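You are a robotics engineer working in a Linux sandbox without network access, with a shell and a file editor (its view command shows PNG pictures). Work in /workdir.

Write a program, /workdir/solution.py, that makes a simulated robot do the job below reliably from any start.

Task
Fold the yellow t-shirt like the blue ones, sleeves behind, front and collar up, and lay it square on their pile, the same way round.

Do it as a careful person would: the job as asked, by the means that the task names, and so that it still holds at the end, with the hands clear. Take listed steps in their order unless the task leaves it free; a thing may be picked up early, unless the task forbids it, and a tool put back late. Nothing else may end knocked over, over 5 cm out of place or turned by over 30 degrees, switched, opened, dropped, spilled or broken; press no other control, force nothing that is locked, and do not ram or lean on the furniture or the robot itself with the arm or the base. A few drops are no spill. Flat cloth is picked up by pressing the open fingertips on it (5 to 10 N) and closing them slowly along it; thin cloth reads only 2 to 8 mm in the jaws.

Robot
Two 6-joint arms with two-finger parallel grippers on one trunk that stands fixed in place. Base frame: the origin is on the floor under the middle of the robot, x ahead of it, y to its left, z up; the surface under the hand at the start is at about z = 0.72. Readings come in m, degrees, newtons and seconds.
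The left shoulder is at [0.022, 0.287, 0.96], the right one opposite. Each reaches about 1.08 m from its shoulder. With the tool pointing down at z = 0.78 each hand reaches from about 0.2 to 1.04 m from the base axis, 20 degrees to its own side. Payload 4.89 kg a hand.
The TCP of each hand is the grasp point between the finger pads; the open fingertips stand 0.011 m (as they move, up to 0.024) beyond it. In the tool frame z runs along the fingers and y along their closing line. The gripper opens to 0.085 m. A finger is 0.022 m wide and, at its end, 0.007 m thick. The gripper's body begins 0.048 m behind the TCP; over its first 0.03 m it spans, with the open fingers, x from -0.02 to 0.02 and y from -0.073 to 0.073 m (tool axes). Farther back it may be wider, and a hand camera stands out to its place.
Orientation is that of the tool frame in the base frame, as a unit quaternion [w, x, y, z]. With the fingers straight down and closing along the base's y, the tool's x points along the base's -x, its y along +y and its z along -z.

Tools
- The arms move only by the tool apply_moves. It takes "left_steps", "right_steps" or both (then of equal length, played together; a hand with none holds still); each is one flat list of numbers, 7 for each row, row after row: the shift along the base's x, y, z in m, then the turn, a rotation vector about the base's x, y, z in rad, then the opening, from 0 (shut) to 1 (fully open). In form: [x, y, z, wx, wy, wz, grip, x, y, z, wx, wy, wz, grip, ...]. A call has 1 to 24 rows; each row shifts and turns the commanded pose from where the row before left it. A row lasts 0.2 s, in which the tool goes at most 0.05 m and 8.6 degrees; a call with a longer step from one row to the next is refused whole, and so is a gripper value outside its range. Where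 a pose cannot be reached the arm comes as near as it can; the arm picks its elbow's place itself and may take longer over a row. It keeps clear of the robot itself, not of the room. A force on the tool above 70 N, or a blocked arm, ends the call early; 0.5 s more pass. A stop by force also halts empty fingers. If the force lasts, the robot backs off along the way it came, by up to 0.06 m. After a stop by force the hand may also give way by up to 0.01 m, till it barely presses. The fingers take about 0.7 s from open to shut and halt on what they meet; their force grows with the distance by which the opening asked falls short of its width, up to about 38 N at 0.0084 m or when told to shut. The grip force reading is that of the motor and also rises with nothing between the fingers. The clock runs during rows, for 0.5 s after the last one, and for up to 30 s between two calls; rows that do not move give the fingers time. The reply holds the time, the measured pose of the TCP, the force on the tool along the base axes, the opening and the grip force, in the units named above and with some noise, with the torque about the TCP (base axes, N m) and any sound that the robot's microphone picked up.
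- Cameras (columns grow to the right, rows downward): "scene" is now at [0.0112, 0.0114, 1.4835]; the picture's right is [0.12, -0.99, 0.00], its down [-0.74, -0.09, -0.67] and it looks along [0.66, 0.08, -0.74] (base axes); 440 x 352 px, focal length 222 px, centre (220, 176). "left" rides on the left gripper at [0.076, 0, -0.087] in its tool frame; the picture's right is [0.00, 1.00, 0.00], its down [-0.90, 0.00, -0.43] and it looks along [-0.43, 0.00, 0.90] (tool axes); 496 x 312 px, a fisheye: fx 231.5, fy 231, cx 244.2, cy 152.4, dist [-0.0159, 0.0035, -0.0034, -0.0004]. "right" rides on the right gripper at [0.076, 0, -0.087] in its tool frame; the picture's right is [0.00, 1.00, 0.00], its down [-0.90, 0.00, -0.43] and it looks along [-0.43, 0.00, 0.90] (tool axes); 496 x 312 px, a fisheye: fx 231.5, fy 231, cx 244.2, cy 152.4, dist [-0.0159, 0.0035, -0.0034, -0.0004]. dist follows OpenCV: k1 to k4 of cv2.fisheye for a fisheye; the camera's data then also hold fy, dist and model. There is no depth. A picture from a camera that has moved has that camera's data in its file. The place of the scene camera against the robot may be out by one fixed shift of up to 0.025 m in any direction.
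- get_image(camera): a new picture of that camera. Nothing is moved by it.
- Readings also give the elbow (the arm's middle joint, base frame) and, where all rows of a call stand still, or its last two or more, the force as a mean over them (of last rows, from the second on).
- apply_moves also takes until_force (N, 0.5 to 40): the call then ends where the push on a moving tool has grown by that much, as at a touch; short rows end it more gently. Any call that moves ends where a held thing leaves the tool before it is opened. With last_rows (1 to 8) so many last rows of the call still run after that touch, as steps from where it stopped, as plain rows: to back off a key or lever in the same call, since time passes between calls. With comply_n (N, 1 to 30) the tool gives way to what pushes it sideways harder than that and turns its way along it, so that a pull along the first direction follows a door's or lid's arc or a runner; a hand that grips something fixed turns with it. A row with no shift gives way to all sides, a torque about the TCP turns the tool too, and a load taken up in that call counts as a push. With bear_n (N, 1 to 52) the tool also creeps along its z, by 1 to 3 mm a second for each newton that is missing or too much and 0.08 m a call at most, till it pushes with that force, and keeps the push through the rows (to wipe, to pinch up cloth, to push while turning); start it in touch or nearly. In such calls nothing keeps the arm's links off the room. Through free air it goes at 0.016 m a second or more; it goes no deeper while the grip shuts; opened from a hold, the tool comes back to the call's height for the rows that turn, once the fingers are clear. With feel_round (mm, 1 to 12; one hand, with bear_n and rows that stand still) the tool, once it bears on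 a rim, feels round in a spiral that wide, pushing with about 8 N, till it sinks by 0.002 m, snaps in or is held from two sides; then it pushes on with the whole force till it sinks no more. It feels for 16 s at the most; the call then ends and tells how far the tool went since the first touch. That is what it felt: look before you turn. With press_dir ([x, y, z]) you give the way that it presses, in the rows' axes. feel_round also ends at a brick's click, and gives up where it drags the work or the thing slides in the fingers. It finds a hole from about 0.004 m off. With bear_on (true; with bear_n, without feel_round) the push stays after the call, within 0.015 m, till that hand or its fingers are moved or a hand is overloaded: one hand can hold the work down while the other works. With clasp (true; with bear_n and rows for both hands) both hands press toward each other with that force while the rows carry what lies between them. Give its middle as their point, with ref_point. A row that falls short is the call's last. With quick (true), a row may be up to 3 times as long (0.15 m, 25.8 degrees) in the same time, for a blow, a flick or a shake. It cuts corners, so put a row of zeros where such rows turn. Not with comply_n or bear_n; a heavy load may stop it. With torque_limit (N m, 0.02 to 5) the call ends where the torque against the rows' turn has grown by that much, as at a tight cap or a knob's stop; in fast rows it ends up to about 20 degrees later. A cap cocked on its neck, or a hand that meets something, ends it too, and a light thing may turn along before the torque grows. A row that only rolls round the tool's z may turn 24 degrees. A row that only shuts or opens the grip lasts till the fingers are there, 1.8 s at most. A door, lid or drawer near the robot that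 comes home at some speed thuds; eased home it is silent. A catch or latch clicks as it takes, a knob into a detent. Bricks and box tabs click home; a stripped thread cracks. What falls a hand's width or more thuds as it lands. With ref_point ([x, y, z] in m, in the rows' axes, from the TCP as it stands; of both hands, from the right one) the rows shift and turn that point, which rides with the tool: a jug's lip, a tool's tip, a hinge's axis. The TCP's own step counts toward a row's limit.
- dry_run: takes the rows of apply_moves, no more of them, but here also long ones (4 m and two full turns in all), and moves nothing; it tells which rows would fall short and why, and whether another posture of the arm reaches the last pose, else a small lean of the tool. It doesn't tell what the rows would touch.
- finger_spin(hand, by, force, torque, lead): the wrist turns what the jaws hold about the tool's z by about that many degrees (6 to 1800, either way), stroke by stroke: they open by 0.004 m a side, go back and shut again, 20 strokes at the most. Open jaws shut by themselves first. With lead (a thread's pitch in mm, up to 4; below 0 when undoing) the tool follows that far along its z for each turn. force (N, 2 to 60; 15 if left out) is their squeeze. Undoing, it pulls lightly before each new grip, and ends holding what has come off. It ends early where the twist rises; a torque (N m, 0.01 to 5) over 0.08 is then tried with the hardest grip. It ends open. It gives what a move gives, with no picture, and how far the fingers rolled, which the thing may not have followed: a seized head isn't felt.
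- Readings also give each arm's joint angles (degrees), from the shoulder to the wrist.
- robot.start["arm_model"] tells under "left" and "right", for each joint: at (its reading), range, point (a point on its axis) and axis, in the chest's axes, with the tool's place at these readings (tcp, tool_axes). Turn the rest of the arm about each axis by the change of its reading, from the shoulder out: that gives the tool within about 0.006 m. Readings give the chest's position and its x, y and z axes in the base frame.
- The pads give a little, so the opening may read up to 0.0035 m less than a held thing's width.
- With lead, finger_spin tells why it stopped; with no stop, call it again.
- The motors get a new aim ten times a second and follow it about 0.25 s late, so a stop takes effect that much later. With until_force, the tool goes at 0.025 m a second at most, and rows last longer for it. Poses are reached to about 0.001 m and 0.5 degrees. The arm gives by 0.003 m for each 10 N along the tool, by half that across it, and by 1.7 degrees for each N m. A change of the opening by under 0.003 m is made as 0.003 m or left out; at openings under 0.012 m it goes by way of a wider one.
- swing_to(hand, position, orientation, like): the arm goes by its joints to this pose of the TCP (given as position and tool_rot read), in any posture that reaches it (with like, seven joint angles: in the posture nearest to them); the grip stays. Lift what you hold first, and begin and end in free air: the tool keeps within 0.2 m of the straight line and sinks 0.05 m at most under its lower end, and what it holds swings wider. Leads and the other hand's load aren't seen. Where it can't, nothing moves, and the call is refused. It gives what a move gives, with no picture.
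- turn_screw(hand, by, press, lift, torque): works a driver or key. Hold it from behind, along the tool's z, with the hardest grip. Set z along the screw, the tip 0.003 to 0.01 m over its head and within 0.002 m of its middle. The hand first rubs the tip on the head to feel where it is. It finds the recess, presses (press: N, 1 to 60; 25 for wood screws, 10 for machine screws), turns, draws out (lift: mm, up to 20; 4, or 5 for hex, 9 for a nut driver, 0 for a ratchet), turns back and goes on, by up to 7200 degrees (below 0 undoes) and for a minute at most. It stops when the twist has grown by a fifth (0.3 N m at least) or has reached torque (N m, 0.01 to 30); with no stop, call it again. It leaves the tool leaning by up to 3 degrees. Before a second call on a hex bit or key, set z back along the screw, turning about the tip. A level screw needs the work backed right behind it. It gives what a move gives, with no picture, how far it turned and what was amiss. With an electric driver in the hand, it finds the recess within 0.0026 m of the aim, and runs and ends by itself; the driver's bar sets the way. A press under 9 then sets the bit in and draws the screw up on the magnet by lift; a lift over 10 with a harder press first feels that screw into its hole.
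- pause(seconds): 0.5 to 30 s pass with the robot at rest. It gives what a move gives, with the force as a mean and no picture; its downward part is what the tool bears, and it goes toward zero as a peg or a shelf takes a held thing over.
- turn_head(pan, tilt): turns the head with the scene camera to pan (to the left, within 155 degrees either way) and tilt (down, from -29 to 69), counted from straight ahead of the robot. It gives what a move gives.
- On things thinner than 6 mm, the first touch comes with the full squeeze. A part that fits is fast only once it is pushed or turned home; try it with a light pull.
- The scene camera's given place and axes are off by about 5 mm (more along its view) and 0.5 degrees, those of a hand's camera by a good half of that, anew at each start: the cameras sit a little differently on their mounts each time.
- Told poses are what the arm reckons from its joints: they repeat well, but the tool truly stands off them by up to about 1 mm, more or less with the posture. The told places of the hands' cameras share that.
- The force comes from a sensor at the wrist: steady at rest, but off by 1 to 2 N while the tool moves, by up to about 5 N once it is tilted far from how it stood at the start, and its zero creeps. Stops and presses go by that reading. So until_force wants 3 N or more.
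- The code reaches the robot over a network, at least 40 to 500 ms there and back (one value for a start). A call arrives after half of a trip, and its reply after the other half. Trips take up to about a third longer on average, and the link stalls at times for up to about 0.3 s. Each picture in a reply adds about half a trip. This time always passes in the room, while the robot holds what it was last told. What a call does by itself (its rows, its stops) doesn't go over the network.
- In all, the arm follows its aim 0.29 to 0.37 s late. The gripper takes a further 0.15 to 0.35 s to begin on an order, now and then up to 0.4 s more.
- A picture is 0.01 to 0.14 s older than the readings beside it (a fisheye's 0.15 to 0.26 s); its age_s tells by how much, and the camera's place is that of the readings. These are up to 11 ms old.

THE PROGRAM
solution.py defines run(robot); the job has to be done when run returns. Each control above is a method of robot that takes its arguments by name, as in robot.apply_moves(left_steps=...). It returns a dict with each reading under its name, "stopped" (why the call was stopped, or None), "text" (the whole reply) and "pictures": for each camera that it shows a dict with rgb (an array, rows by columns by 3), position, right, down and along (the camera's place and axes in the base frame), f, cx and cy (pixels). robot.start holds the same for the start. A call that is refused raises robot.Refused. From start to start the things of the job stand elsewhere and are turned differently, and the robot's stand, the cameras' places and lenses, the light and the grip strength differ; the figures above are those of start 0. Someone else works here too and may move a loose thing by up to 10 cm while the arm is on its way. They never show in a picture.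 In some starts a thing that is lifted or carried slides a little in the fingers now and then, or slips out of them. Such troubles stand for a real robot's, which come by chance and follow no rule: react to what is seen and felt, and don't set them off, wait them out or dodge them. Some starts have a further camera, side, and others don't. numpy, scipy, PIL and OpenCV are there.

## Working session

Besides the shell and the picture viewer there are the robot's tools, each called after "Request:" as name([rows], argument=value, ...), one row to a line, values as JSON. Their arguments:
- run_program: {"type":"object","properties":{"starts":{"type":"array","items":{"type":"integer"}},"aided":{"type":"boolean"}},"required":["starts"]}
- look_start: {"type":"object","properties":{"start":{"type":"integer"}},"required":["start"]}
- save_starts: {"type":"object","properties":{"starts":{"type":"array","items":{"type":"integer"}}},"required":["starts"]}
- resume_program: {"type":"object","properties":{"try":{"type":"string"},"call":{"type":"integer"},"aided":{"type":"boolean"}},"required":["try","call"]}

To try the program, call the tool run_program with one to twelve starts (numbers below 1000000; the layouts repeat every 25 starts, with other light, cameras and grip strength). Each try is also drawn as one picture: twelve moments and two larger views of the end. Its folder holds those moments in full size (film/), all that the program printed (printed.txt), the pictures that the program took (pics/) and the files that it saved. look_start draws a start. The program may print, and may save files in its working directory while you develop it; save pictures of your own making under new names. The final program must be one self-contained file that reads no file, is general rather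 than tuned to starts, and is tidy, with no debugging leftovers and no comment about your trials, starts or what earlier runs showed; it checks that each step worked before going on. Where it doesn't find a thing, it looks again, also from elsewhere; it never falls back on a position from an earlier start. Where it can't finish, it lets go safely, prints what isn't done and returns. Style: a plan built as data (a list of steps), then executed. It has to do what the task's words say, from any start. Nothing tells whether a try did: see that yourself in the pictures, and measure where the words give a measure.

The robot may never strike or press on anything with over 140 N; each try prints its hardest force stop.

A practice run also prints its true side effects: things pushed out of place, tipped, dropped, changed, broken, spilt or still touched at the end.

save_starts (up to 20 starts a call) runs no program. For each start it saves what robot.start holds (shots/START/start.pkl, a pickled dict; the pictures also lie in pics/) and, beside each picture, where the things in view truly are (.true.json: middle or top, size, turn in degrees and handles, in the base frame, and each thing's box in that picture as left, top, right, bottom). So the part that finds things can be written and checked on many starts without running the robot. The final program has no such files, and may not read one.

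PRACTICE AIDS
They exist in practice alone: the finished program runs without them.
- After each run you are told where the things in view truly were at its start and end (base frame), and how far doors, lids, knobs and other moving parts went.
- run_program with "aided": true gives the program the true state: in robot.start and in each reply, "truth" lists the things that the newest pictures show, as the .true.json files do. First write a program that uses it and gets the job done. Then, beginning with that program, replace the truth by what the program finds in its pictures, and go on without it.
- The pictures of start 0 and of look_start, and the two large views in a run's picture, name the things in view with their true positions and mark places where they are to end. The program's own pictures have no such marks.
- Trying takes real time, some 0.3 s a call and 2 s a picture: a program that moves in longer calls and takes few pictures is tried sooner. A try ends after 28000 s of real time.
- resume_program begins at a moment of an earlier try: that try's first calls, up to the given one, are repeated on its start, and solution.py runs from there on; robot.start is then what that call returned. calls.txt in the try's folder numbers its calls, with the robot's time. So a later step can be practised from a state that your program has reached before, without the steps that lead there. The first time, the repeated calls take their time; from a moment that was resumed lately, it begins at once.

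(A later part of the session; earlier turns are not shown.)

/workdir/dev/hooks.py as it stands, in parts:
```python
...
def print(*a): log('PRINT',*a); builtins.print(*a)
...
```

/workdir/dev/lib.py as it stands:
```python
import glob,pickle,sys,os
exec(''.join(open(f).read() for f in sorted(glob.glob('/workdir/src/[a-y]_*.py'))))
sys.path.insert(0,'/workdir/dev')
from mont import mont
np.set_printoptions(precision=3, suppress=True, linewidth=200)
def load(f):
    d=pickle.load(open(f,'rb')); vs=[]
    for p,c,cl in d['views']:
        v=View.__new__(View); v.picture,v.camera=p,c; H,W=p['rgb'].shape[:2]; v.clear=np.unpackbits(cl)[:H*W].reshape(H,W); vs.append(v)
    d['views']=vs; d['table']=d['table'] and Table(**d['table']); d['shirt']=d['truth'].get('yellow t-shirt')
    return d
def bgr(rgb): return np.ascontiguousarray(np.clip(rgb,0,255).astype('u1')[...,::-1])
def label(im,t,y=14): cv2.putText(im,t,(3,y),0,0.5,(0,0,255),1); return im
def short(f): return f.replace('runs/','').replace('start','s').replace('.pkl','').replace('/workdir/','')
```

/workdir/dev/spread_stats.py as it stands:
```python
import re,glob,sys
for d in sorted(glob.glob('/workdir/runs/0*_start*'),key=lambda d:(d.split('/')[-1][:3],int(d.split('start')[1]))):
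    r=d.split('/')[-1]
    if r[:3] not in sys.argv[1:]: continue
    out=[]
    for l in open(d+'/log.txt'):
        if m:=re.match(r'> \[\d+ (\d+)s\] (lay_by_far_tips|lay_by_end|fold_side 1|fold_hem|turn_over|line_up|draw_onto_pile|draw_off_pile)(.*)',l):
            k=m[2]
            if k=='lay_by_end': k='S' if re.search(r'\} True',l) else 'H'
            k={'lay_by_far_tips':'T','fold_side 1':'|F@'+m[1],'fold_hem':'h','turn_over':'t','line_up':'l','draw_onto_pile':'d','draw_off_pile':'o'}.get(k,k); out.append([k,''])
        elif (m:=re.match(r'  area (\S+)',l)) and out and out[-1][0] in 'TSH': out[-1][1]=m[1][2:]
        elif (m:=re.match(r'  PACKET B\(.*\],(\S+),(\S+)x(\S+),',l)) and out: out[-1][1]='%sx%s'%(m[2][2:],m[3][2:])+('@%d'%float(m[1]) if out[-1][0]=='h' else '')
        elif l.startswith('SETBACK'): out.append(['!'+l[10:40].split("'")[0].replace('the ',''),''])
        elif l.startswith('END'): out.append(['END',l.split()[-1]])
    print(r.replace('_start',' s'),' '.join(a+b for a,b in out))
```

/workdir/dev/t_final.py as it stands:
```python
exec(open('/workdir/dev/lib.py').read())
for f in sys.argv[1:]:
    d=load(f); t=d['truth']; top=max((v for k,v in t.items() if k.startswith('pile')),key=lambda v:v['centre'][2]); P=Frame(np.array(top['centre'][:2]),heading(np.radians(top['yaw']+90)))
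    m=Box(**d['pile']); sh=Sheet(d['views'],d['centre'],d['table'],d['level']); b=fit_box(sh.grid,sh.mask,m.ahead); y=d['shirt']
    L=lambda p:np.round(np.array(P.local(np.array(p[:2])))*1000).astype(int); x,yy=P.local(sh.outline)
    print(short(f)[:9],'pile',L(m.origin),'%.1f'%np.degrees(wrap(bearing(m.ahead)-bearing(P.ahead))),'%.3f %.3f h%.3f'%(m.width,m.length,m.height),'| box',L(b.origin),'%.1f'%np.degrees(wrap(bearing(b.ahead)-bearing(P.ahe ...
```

```bash
cd /workdir; python3 dev/spread_stats.py 041; grep -l -E "leant|would meet" runs/041_*/log.txt; python3 dev/t_acc.py runs/041_*/v*check_stack.pkl; python3 dev/t_final.py runs/041_*/v*check_stack.pkl | cut -c1-210
```

```text
041 s37 T080 S135 |F@107 !side did not fold straight T105 T093 S134 H133 S113 H116 T070 T055 END421.1
041 s38 T112 H139 |F@98 h168x218@-179 t185x234 l181x235 d189x242 END204.7
041 s41 T082 T107 H135 |F@143 h167x217@-158 t173x220 l175x224 d181x232 END262.2
041 s44 T073 T084 S127 H130 |F@165 h187x218@-178 t187x230 l192x230 d201x238 END270.4
041 s45 T110 H141 |F@98 !arms are in each other h174x218@173 t186x222 l186x223 d189x233 END216.0
041 s46 T088 S132 H133 S134 H137 |F@169 h185x213@-178 t193x228 l196x224 d200x237 END278.4
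041 s47 T075 S131 H132 |F@117 h174x225@-178 t180x237 l184x234 !shirt is not folded neatly T086 S124 S130 H133 |F@344 h169x221@-177 t180x241 l END420.8
041 s49 T121 H142 |F@106 !arms are in each other h177x214@-176 t184x231 l186x225 d193x236 END227.7
041 s50 T120 H143 |F@101 h174x224@176 t186x240 l193x236 d198x242 END234.9
041 s53 T045 T100 H136 S135 H128 S134 H124 S134 H129 S133 H129 S137 H129 S END421.0
041 s59 T096 S128 |F@103 h161x223@24 t175x243 l !shirt is not folded neatly T077 T063 T077 S123 S END422.5
041 s61 T127 H145 |F@96 h175x205@157 t189x218 l194x219 d198x232 END204.2
041_s38/v10_ch crease 0.006 fill 0.923 out 0.001 blue 0 []
041_s41/v13_ch crease 0.000 fill 0.945 out 0.006 blue 0 []
041_s44/v13_ch crease 0.000 fill 0.920 out 0.004 blue 0 []
041_s45/v11_ch crease 0.003 fill 0.931 out 0.004 blue 0 []
041_s46/v13_ch crease 0.003 fill 0.913 out 0.008 blue 91 []
041_s49/v11_ch crease 0.000 fill 0.922 out 0.006 blue 0 []
041_s50/v11_ch crease 0.000 fill 0.919 out 0.010 blue 0 []
041_s61/v11_ch crease 0.006 fill 0.894 out 0.002 blue [19. 17. 15.] []
041_s38/v pile [ 3 -2] -0.8 0.190 0.228 h0.039 | box [0 1] 0.8 0.189 0.233 ext x [-95.  96.] y [-123.  120.] | true mid [ 2 12] neck [   3 -114] hem (np.int64(41), np.int64(-81), 4) (np.int64(-30), np.int64(-67
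041_s41/v pile [ 7 -1] -0.2 0.186 0.228 h0.033 | box [ 4 -2] -0.9 0.181 0.223 ext x [-94.  97.] y [-121.  112.] | true mid [2 8] neck [ -13 -113] hem (np.int64(20), np.int64(-85), 10) (np.int64(-14), np.int64(-
041_s44/v pile [ 3 -4] -0.4 0.188 0.230 h0.036 | box [ 5 -8] -0.1 0.201 0.228 ext x [-99. 108.] y [-131.  107.] | true mid [4 5] neck [  -9 -121] hem (np.int64(53), np.int64(-65), 6) (np.int64(-30), np.int64(-8
041_s45/v pile [ 2 -1] -0.3 0.187 0.228 h0.033 | box [ 9 -2] 2.9 0.189 0.221 ext x [-92. 109.] y [-125.  109.] | true mid [7 9] neck [   8 -108] hem (np.int64(56), np.int64(-102), 4) (np.int64(-31), np.int64(-7
041_s46/v pile [-2  0] -0.3 0.188 0.230 h0.030 | box [-6 -7] -2.4 0.200 0.223 ext x [-112.   98.] y [-127.  111.] | true mid [1 0] neck [  -2 -117] hem (np.int64(50), np.int64(-104), 3) (np.int64(-45), np.int64
041_s49/v pile [2 0] -0.4 0.190 0.230 h0.036 | box [5 4] 0.7 0.193 0.225 ext x [-93. 108.] y [-117.  118.] | true mid [ 4 13] neck [ -14 -108] hem (np.int64(65), np.int64(-92), 6) (np.int64(-17), np.int64(-80),
041_s50/v pile [ 4 -7] -0.9 0.187 0.228 h0.033 | box [  6 -11] -2.0 0.198 0.233 ext x [-100.  114.] y [-136.  109.] | true mid [6 4] neck [  -8 -122] hem (np.int64(64), np.int64(-84), 4) (np.int64(-32), np.int6
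041_s61/v pile [ 2 -4] 0.9 0.188 0.231 h0.036 | box [ -1 -11] 0.8 0.198 0.211 ext x [-102.   98.] y [-136.   97.] | true mid [-3  2] neck [  -4 -104] hem (np.int64(81), np.int64(-123), 13) (np.int64(-35), np.in
```

View /workdir/pics/a.png

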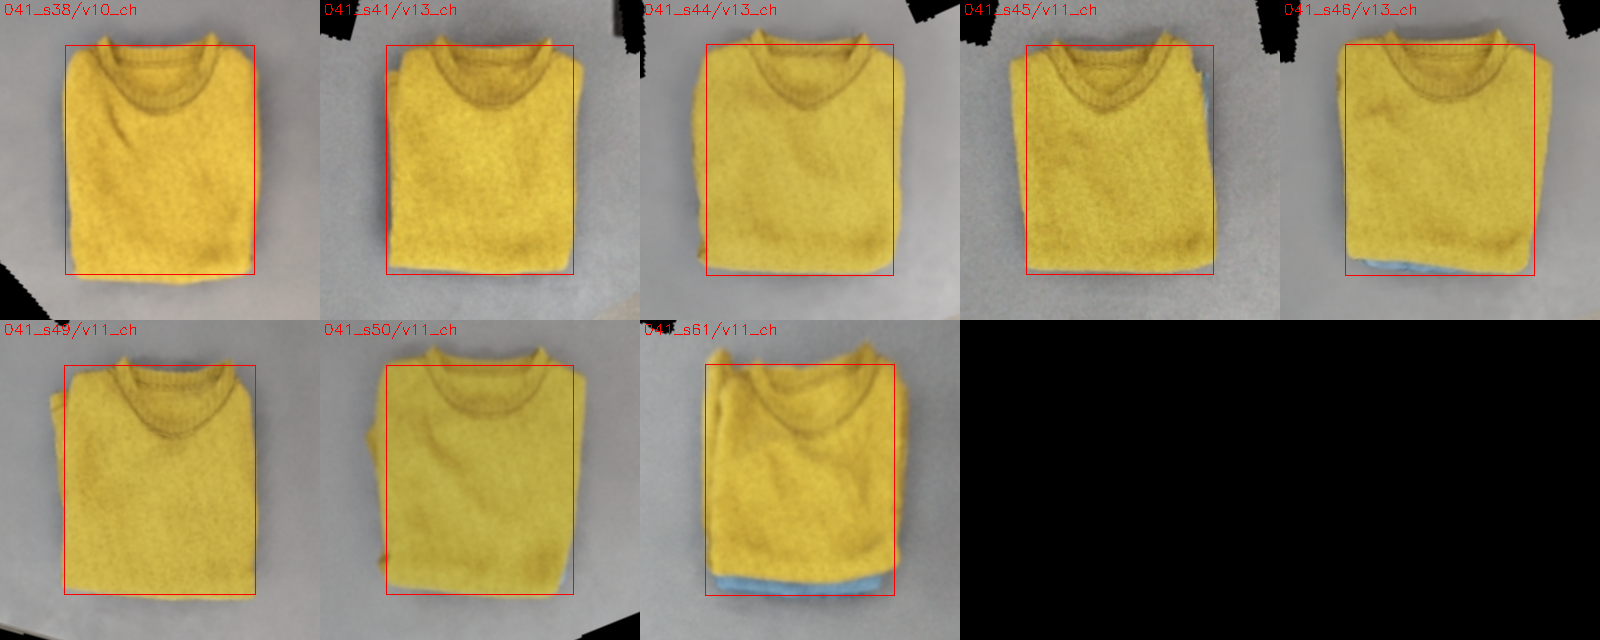

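```bash
cd /workdir && grep -E "^(>|<|SETB|PILE|PRINT)" runs/041_start53/log.txt | grep -v -E "pinch|shoulders_free" | cut -c1-190 | head -44; cat dev/sheets.py; H=0.33 python3 dev/sheets.py 5 360 runs/041_start53/v0[3-9]*.pkl runs/041_start53/v1[0-2]*.pkl
```

```text
> [0 0s] survey 
< find_table Table(inward=[1.    0.002] near=0.579 far=1.324 right=-0.749 left=0.646)
PILE B([ 0.871 -0.35 ],30.1,0.190x0.231,h0.033) [('pile0.75', [0.873, -0.352, 0.751], 31.0), ('pile0.73', [0.868, -0.353, 0.73], 28.0)]
> [7 10s] make_room 
< plan_room 0.000
> [7 10s] spread_out 
< find M([ 0.837 -0.051],30,s0.43 colla0.65 back 0.62 front0.16 shoul0.65 shoul0.31 armho0.00 armho0.02)
< flat_shirt None
< find M([1.166 0.013],10,s0.24 hem0.24 stitc0.47 flank0.00 flank0.20)
> [7 10s] lay_by_far_tips 0 
> [7 10s] trail [ 0.8   -0.086] 0.420 
> [10 19s] hoist Lay(end=[0.688 0.213] way=[-0.309  0.951] run=0.470 hang=0.420 offsets={right:0.000} splay=0.000 cost=0.108) 
> [15 32s] trail [0.688 0.213] 0.470 
> [18 41s] hoist Lay(end=[ 0.787 -0.213] way=[ 0.105 -0.995] run=0.526 hang=0.470 offsets={right:0.000} splay=0.000 cost=0.371) 
> [25 61s] hoist Lay(end=[0.912 0.088] way=[1. 0.] run=0.347 hang=0.310 offsets={left:0.212 right:-0.212} splay=0. cost=0.085) 
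< pull_taut Lay(end=[0.912 0.088] way=[1. 0.] run=0.347 hang=0.310 offsets={left:0.255 right:-0.255} splay=0. cost=0.085)
< find M([0.856 0.245],130,s0.46 colla0.77 back 0.46 front0.13 shoul0.70 shoul0.22 armho0.41 armho0.00)
< flat_shirt None
< find M([ 1.144 -0.102],-45,s0.33 hem0.30 stitc0.29 flank0.00 flank0.76)
> [31 77s] lay_by_far_tips 1 
> [31 77s] trail [1.066 0.078] 0.420 
> [34 86s] hoist Lay(end=[ 0.787 -0.088] way=[-0. -1.] run=0.470 hang=0.420 offsets={left:0.000} splay=0.000 cost=0.027) 
> [39 100s] trail [ 0.787 -0.088] 0.470 
> [42 109s] hoist Lay(end=[0.738 0.438] way=[-0.105  0.995] run=0.526 hang=0.470 offsets={left:0.000} splay=0.000 cost=0.186) 
> [49 130s] hoist Lay(end=[0.912 0.088] way=[1. 0.] run=0.347 hang=0.310 offsets={left:0.203 right:-0.203} splay=0. cost=0.103) 
< pull_taut Lay(end=[0.912 0.088] way=[1. 0.] run=0.347 hang=0.310 offsets={left:0.228 right:-0.228} splay=0. cost=0.103)
< find M([0.811 0.097],180,s0.55 colla0.15 back 0.49 front0.03 shoul0.69 shoul0.74 armho0.52 armho0.60)
< flat_shirt None
< find M([1.066 0.122],5,s0.70 hem0.69 stitc0.62 flank0.84 flank0.68)
> [55 144s] lay_by_end {left:Grip(edge=[0.628 0.217] inward=[0.996 0.087] bite=0.030 rake=0.070 top=0.015 outside=0.012 turn=0.000 force=4.500) right:Grip(edge=[ 0.64  -0.049] inward=[0.996 
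> [59 155s] hoist Lay(end=[0.963 0.013] way=[1. 0.] run=0.448 hang=0.400 offsets={left:0.136 right:-0.136} splay=0. cost=6.876) 
< find M([ 0.558 -0.011],-175,s0.72 colla0.58 back 0.56 front0.04 shoul0.74 shoul0.83 armho0.66 armho0.91)
< flat_shirt None
< find M([ 0.562 -0.005],-178,s0.69 hem0.69 stitc0.66 flank0.61 flank0.80)
> [65 170s] lay_by_end {left:Grip(edge=[0.588 0.117] inward=[0.996 0.087] bite=0.030 rake=0.070 top=0.015 outside=0.012 turn=0.000 force=4.500) right:Grip(edge=[ 0.609 -0.132] inward=[0.996 
> [69 182s] hoist Lay(end=[0.938 0.062] way=[1. 0.] run=0.402 hang=0.359 offsets={left:0.127 right:-0.127} splay=0. cost=2.069) 
< find M([1.006 0.07 ],0,s0.83 colla0.91 back 0.50 front0.88 shoul0.90 shoul0.53 armho0.37 armho0.73)
< flat_shirt F([1.006 0.071],2.2)
> [74 194s] lay_by_end {left:Grip(edge=[0.576 0.187] inward=[0.999 0.039] bite=0.030 rake=0.070 top=0.015 outside=0.012 turn=0.000 force=4.500) right:Grip(edge=[ 0.582 -0.079] inward=[0.999 
> [78 206s] hoist Lay(end=[0.963 0.013] way=[1. 0.] run=0.448 hang=0.400 offsets={left:0.135 right:-0.135} splay=0. cost=6.866) 
< find M([0.573 0.012],180,s0.80 colla0.92 back 0.65 front0.05 shoul0.82 shoul0.66 armho0.85 armho0.89)
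< flat_shirt None
< find M([ 0.551 -0.015],-176,s0.67 hem0.67 stitc0.68 flank0.67 flank0.64)
> [83 218s] lay_by_end {left:Grip(edge=[0.614 0.137] inward=[ 1. -0.] bite=0.030 rake=0.070 top=0.015 outside=0.012 turn=0.000 force=4.500) right:Grip(edge=[ 0.614 -0.113] inward=[ 1. -0.] b
exec(open('/workdir/dev/lib.py').read())
cols,w=int(sys.argv[1]),int(sys.argv[2]); ims=[]; H=int(os.environ.get('H',150))
def face(t):
    c=np.array(t['own_corners'])[:,:2]; return 'up' if sum(c[i-1,0]*c[i,1]-c[i,0]*c[i-1,1] for i in range(4))>0 else 'dn'
for f in sys.argv[3:]:
    d=load(f)
    try: sh=Sheet(d['views'],d['centre'],d['table'],d.get('level',0.004))
    except Exception as e: print(f,e); continue
    m=(sh.points.min(0)+sh.points.max(0))/2
    c=sh.grid.pixel(m).astype(int).clip(H,sh.grid.size-H)-H; im=cv2.resize(bgr(sh.rgb[c[1]:c[1]+2*H,c[0]:c[0]+2*H]),(w,w),interpolation=cv2.INTER_CUBIC)
    t=d['shirt']
    if t and not os.environ.get('BARE'):
        for k,p in zip('12abN',t['own_corners']+[t['neck']]):
            q=((sh.grid.pixel(np.array(p[:2]))-c+.5)*w/2/H).astype(int); cv2.circle(im,tuple(q),2,(255,0,0),-1); cv2.putText(im,k,tuple(q+3),0,0.35,(255,0,0),1)
    cv2.putText(im,short(f).replace('lay_by_','')[1:]+' %s'%(t and face(t) or ''),(2,11),0,0.4,(0,0,255),1); ims.append(im)
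mont(ims,'/workdir/pics/a.png',cols,w,w)Traceback (most recent call last):
  File "/workdir/dev/sheets.py", line 2, in <module>
    cols,w=int(sys.argv[1]),int(sys.argv[2]); ims=[]; H=int(os.environ.get('H',150))
                                                        ~~~^^^^^^^^^^^^^^^^^^^^^^^^^
ValueError: invalid literal for int() with base 10: '0.33'
```

View /workdir/pics/a.png

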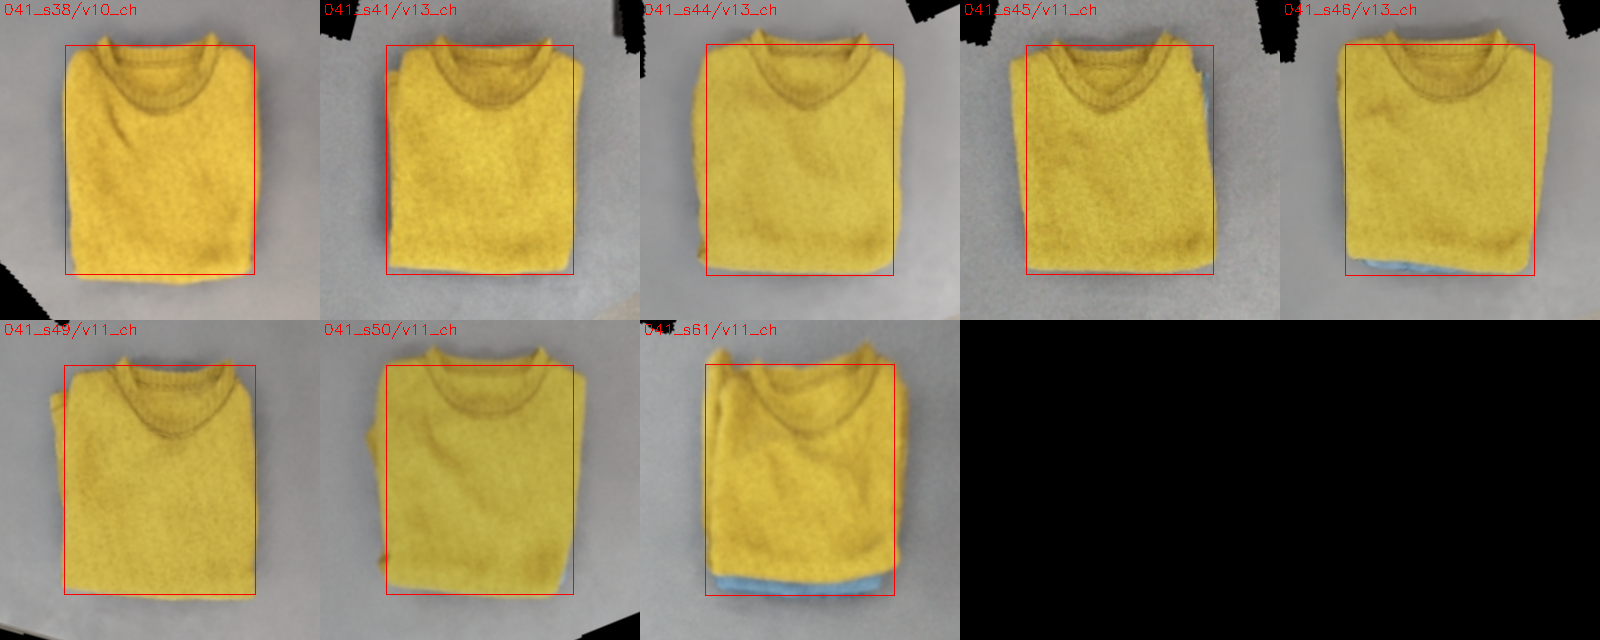

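```bash
cd /workdir && H=160 python3 dev/sheets.py 4 400 runs/041_start53/v0[6-9]*.pkl runs/041_start53/v1[0-3]*.pkl; grep -h "hoist Lay" runs/041_start53/log.txt | tail -4 | cut -c1-170
```

```text
> [123 327s] hoist Lay(end=[0.938 0.062] way=[1. 0.] run=0.402 hang=0.359 offsets={left:0.127 right:-0.127} splay=0. cost=2.067) 
> [132 350s] hoist Lay(end=[0.963 0.013] way=[1. 0.] run=0.448 hang=0.400 offsets={left:0.135 right:-0.135} splay=0. cost=6.866) 
> [141 375s] hoist Lay(end=[0.938 0.062] way=[1. 0.] run=0.402 hang=0.359 offsets={left:0.127 right:-0.127} splay=0. cost=2.067) 
> [150 398s] hoist Lay(end=[0.963 0.013] way=[1. 0.] run=0.448 hang=0.400 offsets={left:0.135 right:-0.135} splay=0. cost=6.865) 
```

View /workdir/pics/a.png

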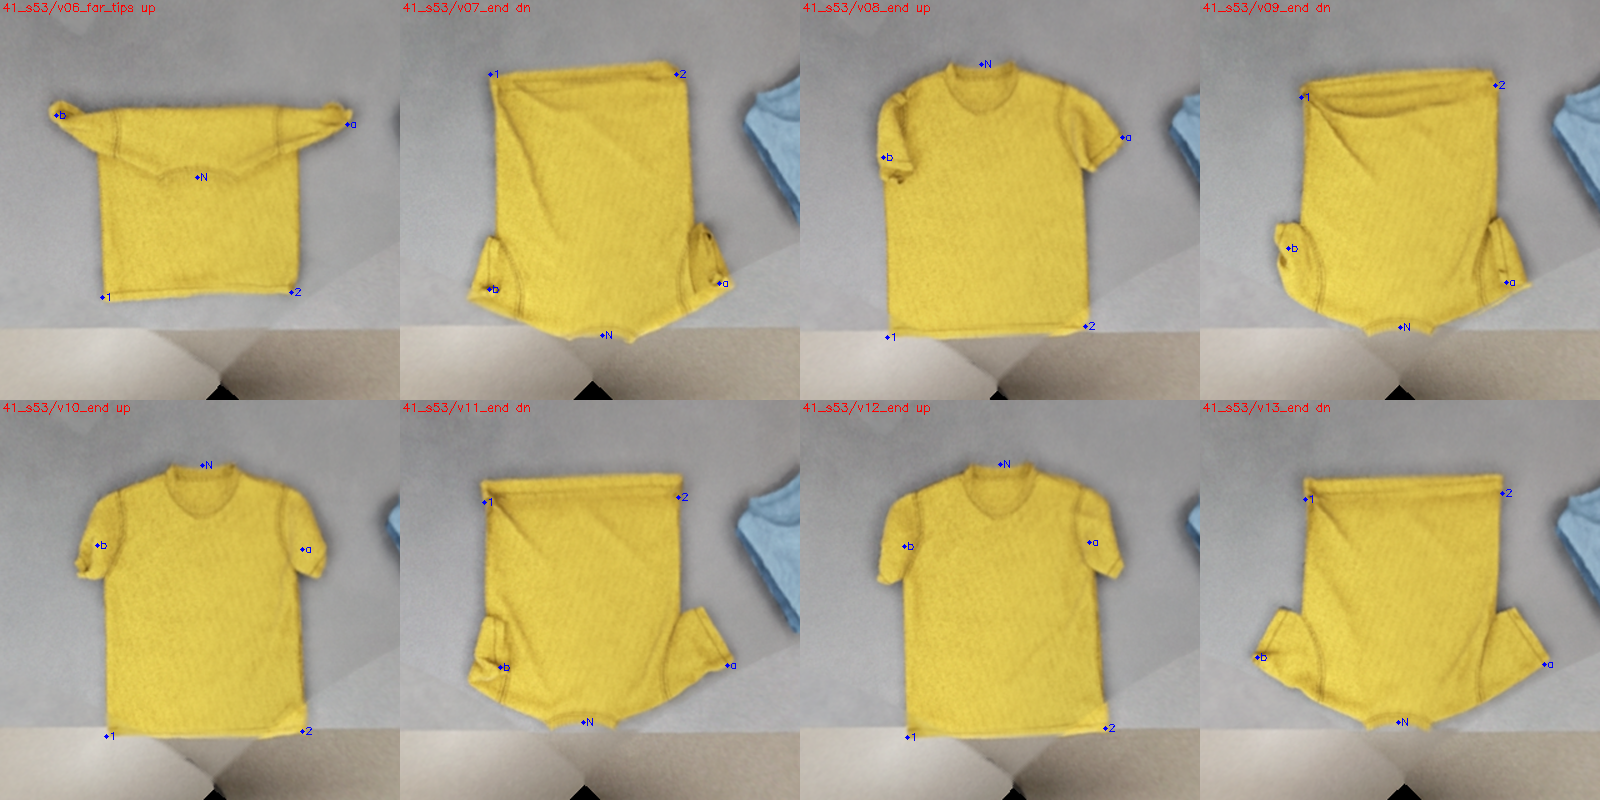

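```bash
cd /workdir && for r in 038_start28 041_start46 041_start61 038_start36 041_start45 041_start47; do echo $r; grep -E "lay_by_end \{|hoist Lay|flat_shirt" runs/$r/log.txt | grep -A2 "lay_by_end" | sed -E 's/ bite=[^)]*\)//g' | cut -c1-170| grep -v "^--"; done; sed -n '/> \[74 194s\] lay_by_end/,/SAVE/p' runs/041_start53/log.txt | cut -c1-200; sed -n '/ lay_by_end {/,/SAVE/p' runs/038_start28/log.txt | cut -c1-200 | head -20
```

```text
038_start28
> [31 72s] lay_by_end {left:Grip(edge=[0.617 0.195] inward=[1. 0.] right:Grip(edge=[ 0.623 -0.072] inward=[1. 0.]} False {shake:True}
> [35 84s] hoist Lay(end=[0.963 0.013] way=[1. 0.] run=0.448 hang=0.400 offsets={left:0.135 right:-0.135} splay=0. cost=6.922) 
< flat_shirt F([0.566 0.016],179.4)
041_start46
> [31 75s] lay_by_end {left:Grip(edge=[ 0.673 -0.065] inward=[0.819 0.574] right:Grip(edge=[ 0.816 -0.27 ] inward=[0.819 0.574]} True {shake:False}
> [35 85s] hoist Lay(end=[ 0.963 -0.013] way=[1. 0.] run=0.402 hang=0.359 offsets={left:0.127 right:-0.127} splay=0. cost=1.388) 
< flat_shirt F([ 1.043 -0.024],-5.3)
> [40 99s] lay_by_end {left:Grip(edge=[0.622 0.14 ] inward=[ 0.996 -0.092] right:Grip(edge=[ 0.626 -0.081] inward=[ 0.996 -0.092]} False {shake:False}
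> [44 110s] hoist Lay(end=[ 0.963 -0.013] way=[1. 0.] run=0.448 hang=0.400 offsets={left:0.114 right:-0.114} splay=0. cost=7.102) 
< flat_shirt None
> [49 123s] lay_by_end {left:Grip(edge=[0.594 0.072] inward=[0.996 0.087] right:Grip(edge=[ 0.615 -0.177] inward=[0.996 0.087]} True {shake:False}
> [53 134s] hoist Lay(end=[ 0.963 -0.013] way=[1. 0.] run=0.402 hang=0.359 offsets={left:0.127 right:-0.127} splay=0. cost=1.370) 
< flat_shirt F([ 1.035 -0.015],-3.7)
> [58 146s] lay_by_end {left:Grip(edge=[0.612 0.145] inward=[ 0.998 -0.064] right:Grip(edge=[ 0.599 -0.121] inward=[ 0.998 -0.064]} False {shake:False}
> [62 156s] hoist Lay(end=[ 0.963 -0.013] way=[1. 0.] run=0.448 hang=0.400 offsets={left:0.135 right:-0.135} splay=0. cost=7.043) 
< flat_shirt F([ 0.562 -0.035],-176.7)
041_start61
> [31 70s] lay_by_end {left:Grip(edge=[0.607 0.296] inward=[1. 0.] right:Grip(edge=[0.599 0.03 ] inward=[1. 0.]} False {shake:True}
> [35 81s] hoist Lay(end=[0.963 0.113] way=[ 0.914 -0.407] run=0.448 hang=0.400 offsets={left:0.135 right:-0.135} splay=0. cost=7.976) 
< flat_shirt F([0.601 0.274],156.0)
038_start36
> [31 67s] lay_by_end {left:Grip(edge=[0.603 0.302] inward=[1. 0.] right:Grip(edge=[0.609 0.037] inward=[1. 0.]} False {shake:True}
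> [35 76s] hoist Lay(end=[0.963 0.113] way=[ 0.914 -0.407] run=0.448 hang=0.400 offsets={left:0.135 right:-0.135} splay=0. cost=7.920) 
< flat_shirt F([0.603 0.285],154.1)
041_start45
> [31 72s] lay_by_end {left:Grip(edge=[0.601 0.076] inward=[1. 0.] right:Grip(edge=[ 0.611 -0.188] inward=[1. 0.]} False {shake:True}
> [35 83s] hoist Lay(end=[ 0.938 -0.013] way=[1. 0.] run=0.448 hang=0.400 offsets={left:0.134 right:-0.134} splay=0. cost=3.258) 
< flat_shirt F([ 0.547 -0.02 ],-179.6)
041_start47
> [31 72s] lay_by_end {left:Grip(edge=[0.709 0.   ] inward=[0.819 0.574] right:Grip(edge=[ 0.852 -0.205] inward=[0.819 0.574]} True {shake:False}
> [35 82s] hoist Lay(end=[ 0.912 -0.013] way=[1. 0.] run=0.402 hang=0.359 offsets={left:0.127 right:-0.127} splay=0. cost=0.505) 
< flat_shirt F([ 0.977 -0.012],-0.8)
> [40 95s] lay_by_end {left:Grip(edge=[0.547 0.127] inward=[ 1.    -0.014] right:Grip(edge=[ 0.557 -0.139] inward=[ 1.    -0.014]} False {shake:False}
> [44 105s] hoist Lay(end=[ 0.938 -0.013] way=[1. 0.] run=0.448 hang=0.400 offsets={left:0.136 right:-0.136} splay=0. cost=3.580) 
< flat_shirt F([ 0.535 -0.018],-179.0)
> [118 276s] lay_by_end {left:Grip(edge=[ 0.69 -0.06] inward=[0.766 0.643] right:Grip(edge=[ 0.85  -0.251] inward=[0.766 0.643]} True {shake:False}
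> [122 285s] hoist Lay(end=[ 0.912 -0.013] way=[1. 0.] run=0.402 hang=0.359 offsets={left:0.127 right:-0.127} splay=0. cost=0.505) 
< flat_shirt None
> [127 298s] lay_by_end {left:Grip(edge=[0.942 0.107] inward=[-1. -0.] right:Grip(edge=[ 0.942 -0.143] inward=[-1. -0.]} True {shake:False}
> [131 308s] hoist Lay(end=[ 0.912 -0.013] way=[1. 0.] run=0.402 hang=0.359 offsets={left:0.127 right:-0.127} splay=0. cost=0.487) 
< flat_shirt F([ 0.975 -0.015],-2.2)
> [136 321s] lay_by_end {left:Grip(edge=[0.547 0.134] inward=[ 0.999 -0.039] right:Grip(edge=[ 0.549 -0.131] inward=[ 0.999 -0.039]} False {shake:False}
> [140 331s] hoist Lay(end=[ 0.938 -0.013] way=[1. 0.] run=0.448 hang=0.400 offsets={left:0.135 right:-0.135} splay=0. cost=3.579) 
< flat_shirt F([ 0.547 -0.016],-179.6)
> [74 194s] lay_by_end {left:Grip(edge=[0.576 0.187] inward=[0.999 0.039] bite=0.030 rake=0.070 top=0.015 outside=0.012 turn=0.000 force=4.500) right:Grip(edge=[ 0.582 -0.079] inward=[0.999 0.039] bit
> [74 194s] pinch {left:Grip(edge=[0.576 0.187] inward=[0.999 0.039] bite=0.030 rake=0.070 top=0.015 outside=0.012 turn=-0.022 force=4.500) right:Grip(edge=[ 0.582 -0.079] inward=[0.999 0.039] bite=0.
  75 199.3 lay_by_end/pinch/squeeze/travel/travel l[0.605 0.188 0.758] F[-0.3  0.1  0.1] o42.3 r[ 0.605 -0.078  0.759] F[ 0.1  0.2 -0.3] o42.3 
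  76 201.1 spread_out/lay_by_end/pinch/squeeze l[0.606 0.188 0.746] F[-0.6  0.6  2.3] o42.9 stopped in row 2 (left hand): the force on the tool changed by as much as was asked; the c
  77 202.9 spread_out/lay_by_end/pinch/squeeze r[ 0.606 -0.078  0.746] F[0.4 0.  2.2] o42.3 stopped in row 2 (right hand): the force on the tool changed by as much as was asked; the 
  78 205.5 spread_out/lay_by_end/pinch/squeeze l[0.626 0.189 0.746] F[-2.9 -0.3  4.9] o3.3 r[ 0.625 -0.077  0.747] F[-1.7  0.3  4.5] o4.8 
> [78 206s] hoist Lay(end=[0.963 0.013] way=[1. 0.] run=0.448 hang=0.400 offsets={left:0.135 right:-0.135} splay=0. cost=6.866) 
  79 209.9 spread_out/lay_by_end/hoist l[0.514 0.147 1.182] F[ 0.1  0.1 -0.4] o2.1 r[ 0.514 -0.123  1.183] F[-0.3  0.6 -0.4] o4.5 
  80 214.5 spread_out/lay_by_end/lay_down l[0.959 0.151 0.757] F[-0.7  0.1 -0.1] o2.1 r[ 0.959 -0.127  0.756] F[-0.1  0.7  0. ] o4.8 
  81 218.5 lay_by_end/see/look/travel/travel l[0.785 0.132 1.115] F[-0.2  0.2 -0.4] o85.2 r[ 0.788 -0.108  1.115] F[-0.6  0.2 -0.1] o85.2 
  82 pic left
  83 pic right
SAVE 9 lay_by_end call 83 {'top_z': 0.748, 'own_corners': [[0.95, 0.168, 0.745], [0.969, -0.142, 0.737], [0.654, -0.16, 0.737], [0.709, 0.189, 0.726]], 'lies_open': 0.88, 'neck': [0.582, 0.009, 0.722]
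> [31 72s] lay_by_end {left:Grip(edge=[0.617 0.195] inward=[1. 0.] bite=0.030 rake=0.070 top=0.015 outside=0.012 turn=0.000 force=4.500) right:Grip(edge=[ 0.623 -0.072] inward=[1. 0.] bite=0.030 rake=
> [31 72s] pinch {left:Grip(edge=[0.617 0.195] inward=[1. 0.] bite=0.030 rake=0.070 top=0.015 outside=0.012 turn=-0.023 force=4.500) right:Grip(edge=[ 0.623 -0.072] inward=[1. 0.] bite=0.030 rake=0.07
  32 78.1 lay_by_end/pinch/squeeze/travel/travel l[0.625 0.195 0.759] F[-0.5  0.3 -0.5] o42.5 r[ 0.631 -0.072  0.759] F[-0.2  1.1  0.7] o42.5 
  33 80.0 spread_out/lay_by_end/pinch/squeeze l[0.625 0.195 0.744] F[0.2 0.3 0.9] o42.5 stopped in row 2 (left hand): the force on the tool changed by as much as was asked; the c
  34 81.8 spread_out/lay_by_end/pinch/squeeze r[ 0.631 -0.072  0.744] F[-0.6  0.9  1. ] o42.8 stopped in row 2 (right hand): the force on the tool changed by as much as was asked; the 
  35 84.4 spread_out/lay_by_end/pinch/squeeze l[0.646 0.194 0.746] F[-2.9  0.1  7.6] o4.0 r[ 0.651 -0.071  0.745] F[-2.3  1.2  9.1] o4.0 
> [35 84s] hoist Lay(end=[0.963 0.013] way=[1. 0.] run=0.448 hang=0.400 offsets={left:0.135 right:-0.135} splay=0. cost=6.922) 
  36 88.8 spread_out/lay_by_end/hoist l[0.515 0.149 1.181] F[-0.5 -0.1 -0.8] o4.0 r[ 0.514 -0.123  1.181] F[-0.6  0.7  0.4] o4.3 
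  37 90.7 spread_out/lay_by_end/shake l[0.514 0.148 1.185] F[-0.6 -0.6 -0.1] o4.0 r[ 0.515 -0.123  1.185] F[-0.2  1.  -0.1] o4.3 
  38 95.2 spread_out/lay_by_end/lay_down l[0.959 0.151 0.757] F[-0.8 -0.1  0.2] o4.0 r[ 0.959 -0.127  0.756] F[-0.2  1.2  0.5] o4.3 
  39 99.2 lay_by_end/see/look/travel/travel l[0.785 0.133 1.115] F[-0.3  0.  -0.1] o85.0 r[ 0.787 -0.107  1.116] F[0.  0.3 0.2] o85.3 
  40 pic left
  41 pic right
SAVE 4 lay_by_end call 41 {'top_z': 0.742, 'own_corners': [[0.986, 0.167, 0.742], [0.992, -0.137, 0.737], [0.644, -0.125, 0.738], [0.668, 0.256, 0.729]], 'lies_open': 0.98, 'neck': [0.574, 0.017, 0.72
```

```bash
cd /workdir && H=160 python3 dev/sheets.py 5 320 runs/038_start28/v0[34]*.pkl runs/041_start46/v0[3-7]*.pkl runs/041_start61/v0[34]*.pkl runs/041_start45/v04*.pkl
```

```text
(no output)
```

View /workdir/pics/a.png

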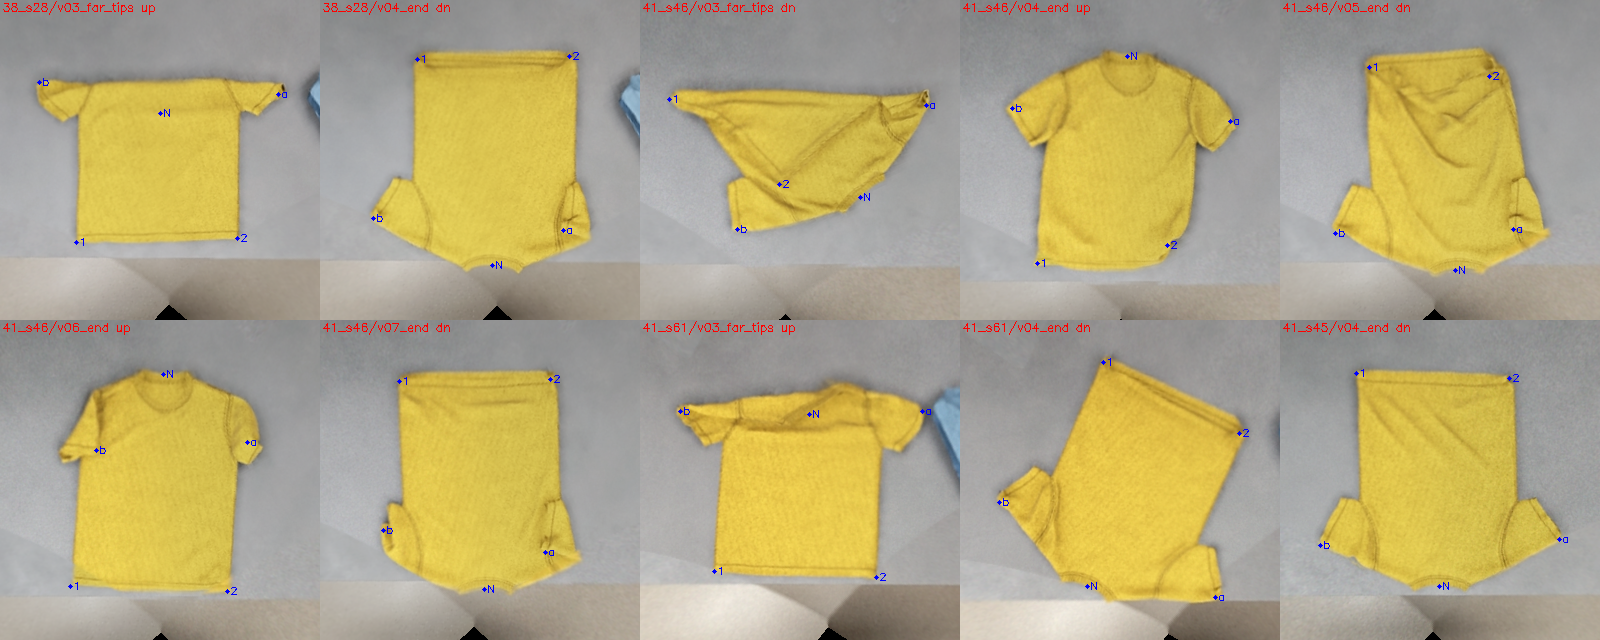

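```bash
cd /workdir && ls runs/041_start{47,59,37}/*.pkl | sed 's/.*start//; s/.pkl//' | tr '\n' ' '; grep -E "find M|faults|PACKET" runs/041_start47/log.txt | sed -n '9,16p' | cut -c1-200; H=140 python3 dev/sheets.py 5 320 runs/041_start47/v0[5-9]*.pkl runs/041_start47/v1[01]*.pkl runs/041_start47/v2[0-2]*.pkl runs/041_start59/v0[4-9]*.pkl runs/041_start59/v1[0-3]*.pkl
```

```text
37/pile7 37/v01_make_room 37/v02_lay_by_far_tips 37/v03_lay_by_far_tips 37/v04_lay_by_far_tips 37/v05_lay_by_end 37/v06_fold_side 37/v07_fold_side 37/v08_fold_side 37/v09_recover 37/v10_lay_by_far_tips 37/v11_lay_by_far_tips 37/v12_lay_by_far_tips 37/v13_lay_by_far_tips 37/v14_lay_by_end 37/v15_lay_by_end 37/v16_lay_by_end 37/v17_lay_by_end 37/v18_lay_by_far_tips 37/v19_lay_by_far_tips 37/v20_lay_by_far_tips 37/v21_lay_by_far_tips 47/pile7 47/v01_lay_by_far_tips 47/v02_lay_by_far_tips 47/v03_lay_by_far_tips 47/v04_lay_by_end 47/v05_lay_by_end 47/v06_fold_side 47/v07_fold_side 47/v08_fold_hem 47/v09_turn_over 47/v10_line_up 47/v11_recover 47/v12_lay_by_far_tips 47/v13_lay_by_far_tips 47/v14_lay_by_far_tips 47/v15_lay_by_end 47/v16_lay_by_end 47/v17_lay_by_end 47/v18_fold_side 47/v19_fold_side 47/v20_fold_hem 47/v21_turn_over 59/pile7 59/v01_lay_by_far_tips 59/v02_lay_by_far_tips 59/v03_lay_by_far_tips 59/v04_lay_by_end 59/v05_fold_side 59/v06_fold_side 59/v07_fold_side 59/v08_fold_hem 59/v09_turn_over 59/v10_recover 59/v11_lay_by_far_tips 59/v12_lay_by_far_tips 59/v13_lay_by_far_tips 59/v14_lay_by_far_tips 59/v15_lay_by_far_tips 59/v16_lay_by_far_tips 59/v17_lay_by_far_tips 59/v18_lay_by_far_tips 59/v19_lay_by_end   PACKET B([ 0.647 -0.007],-178.1,0.174x0.225,h0.000)
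  PACKET B([ 0.696 -0.013],1.7,0.180x0.237,h0.000)
< find M([0.813 0.002],3,s0.52 colla0.90 back 0.36 front0.38 shoul0.41 shoul0.92 front0.75 front0.74)
< faults []
  PACKET B([ 1.075 -0.253],19.6,0.184x0.234,h0.000)
< find M([ 1.178 -0.204],25,s0.41 colla0.92 back 0.50 front0.13 shoul0.20 shoul0.85 front0.25 front0.14)
< faults [its collar does not show in the middle]
< find M([ 1.207 -0.28 ],-45,s0.32 colla0.33 back 0.50 front0.01 shoul0.00 shoul0.90 armho0.00 armho0.08)
```

View /workdir/pics/a.png

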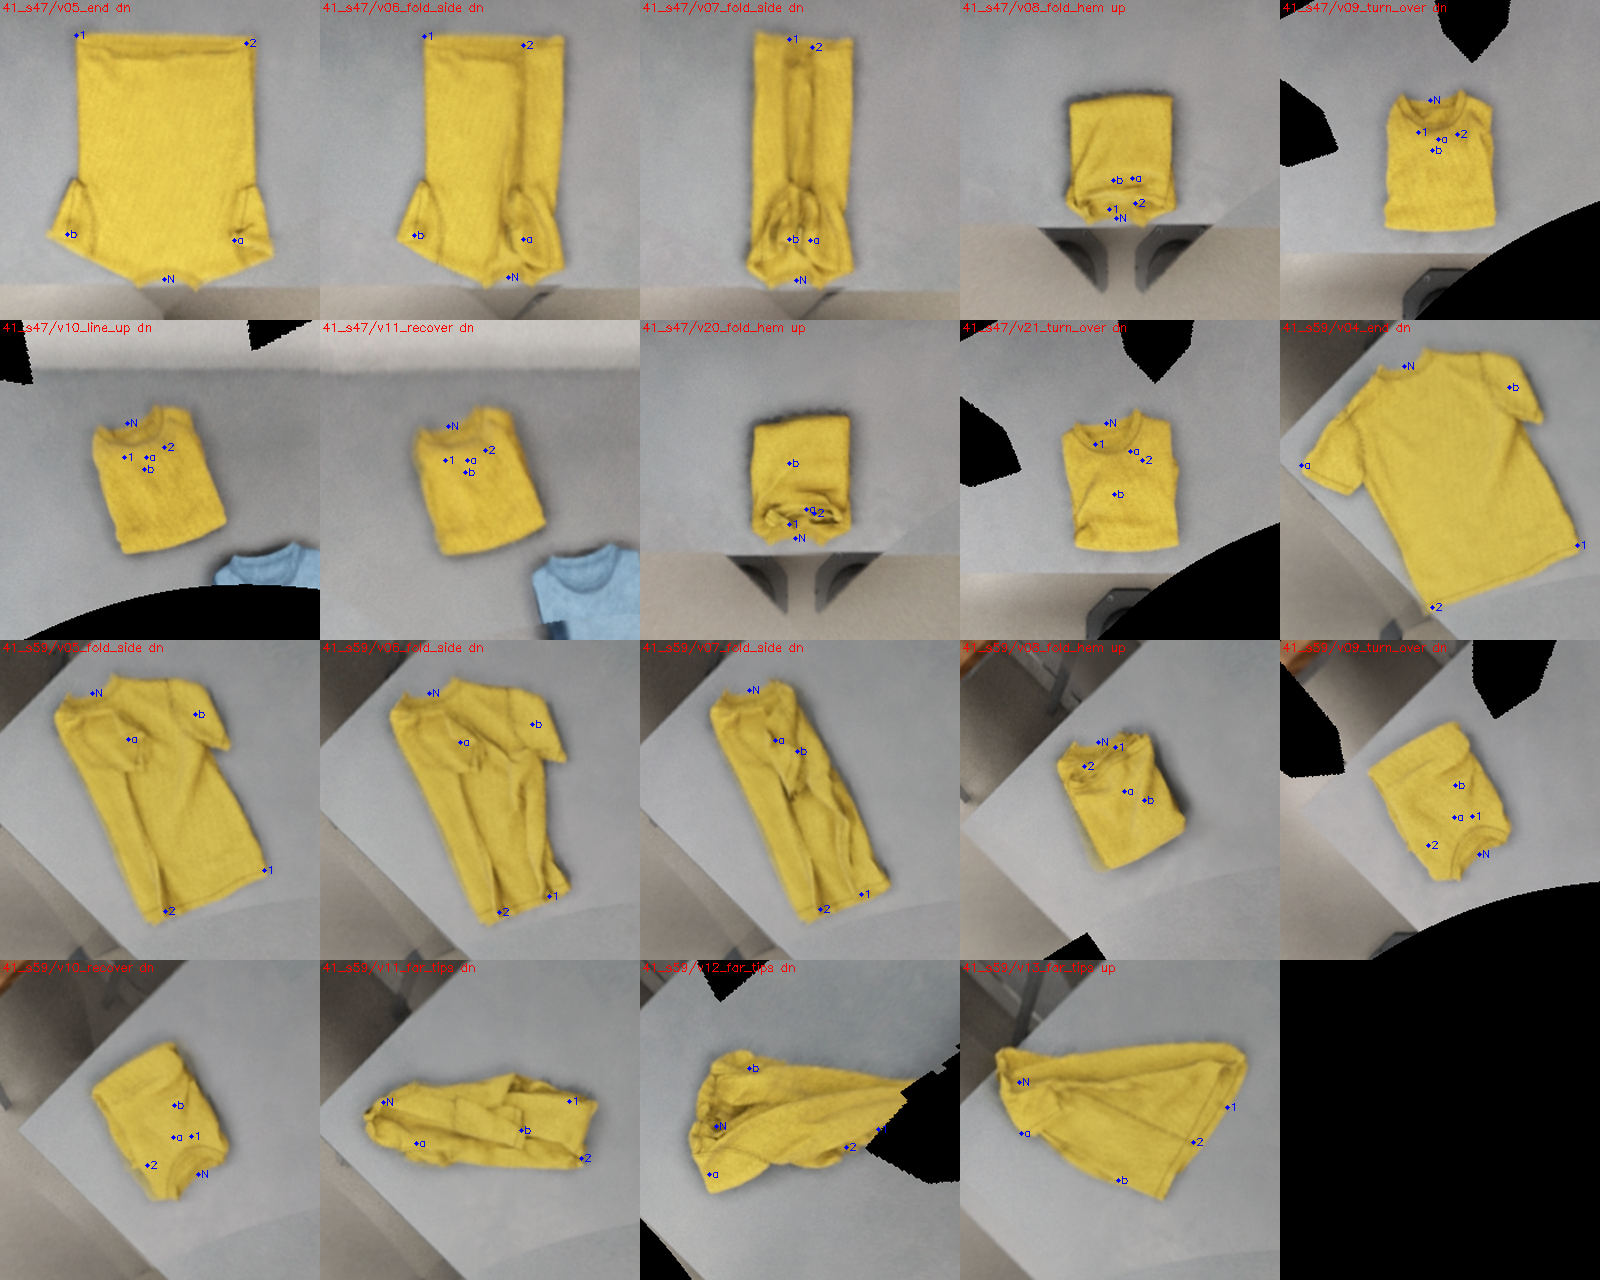

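```bash
cd /workdir && grep -n -B1 -A7 "lone_hand) and\|lone_hand):" bak/src_024/f_job.py bak/src_027/f_job.py | cut -c1-170 | head -30; python3 - <<'EOF'
import glob,re
out=[]
for d in sorted(glob.glob('runs/0*_start*')):
    fs=sorted(glob.glob(d+'/v*.pkl')); tags=[f.split('/')[-1][4:-4] for f in fs]
    for i in range(len(tags)-2):
        if tags[i:i+3]==['fold_side']*3 and (i==0 or tags[i-1]!='fold_side'):
            out.append(fs[max(i-1,0):i+5]); print(d,i,tags[i-1:i+5])
open('/tmp/lone.txt','w').write('\n'.join(' '.join(o) for o in out))
EOF
```

```text
runs/027_start2 7 ['recover', 'fold_side', 'fold_side', 'fold_side', 'fold_hem', 'turn_over']
runs/028_start10 4 ['lay_by_end', 'fold_side', 'fold_side', 'fold_side', 'fold_hem', 'turn_over']
runs/028_start7 5 ['lay_by_end', 'fold_side', 'fold_side', 'fold_side', 'fold_hem', 'turn_over']
runs/028_start9 6 ['lay_by_end', 'fold_side', 'fold_side', 'fold_side', 'fold_hem', 'turn_over']
runs/031_start10 4 ['lay_by_end', 'fold_side', 'fold_side', 'fold_side', 'fold_hem', 'carry']
runs/031_start11 4 ['lay_by_end', 'fold_side', 'fold_side', 'fold_side', 'fold_hem', 'carry']
runs/031_start16 7 ['lay_by_end', 'fold_side', 'fold_side', 'fold_side', 'fold_hem', 'carry']
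runs/031_start7 6 ['lay_by_end', 'fold_side', 'fold_side', 'fold_side', 'fold_hem', 'carry']
runs/038_start32 8 ['lay_by_end', 'fold_side', 'fold_side', 'fold_side', 'fold_hem', 'turn_over']
runs/038_start34 7 ['lay_by_end', 'fold_side', 'fold_side', 'fold_side', 'fold_hem', 'turn_over']
runs/038_start35 5 ['lay_by_end', 'fold_side', 'fold_side', 'fold_side', 'fold_hem', 'turn_over']
runs/038_start36 4 ['lay_by_end', 'fold_side', 'fold_side', 'fold_side', 'fold_hem', 'turn_over']
runs/041_start37 5 ['lay_by_end', 'fold_side', 'fold_side', 'fold_side', 'recover', 'lay_by_far_tips']
runs/041_start41 6 ['lay_by_end', 'fold_side', 'fold_side', 'fold_side', 'fold_hem', 'turn_over']
runs/041_start45 4 ['lay_by_end', 'fold_side', 'fold_side', 'fold_side', 'fold_hem', 'turn_over']
runs/041_start49 4 ['lay_by_end', 'fold_side', 'fold_side', 'fold_side', 'fold_hem', 'turn_over']
runs/041_start59 4 ['lay_by_end', 'fold_side', 'fold_side', 'fold_side', 'fold_hem', 'turn_over']
runs/041_start61 4 ['lay_by_end', 'fold_side', 'fold_side', 'fold_side', 'fold_hem', 'turn_over']
```

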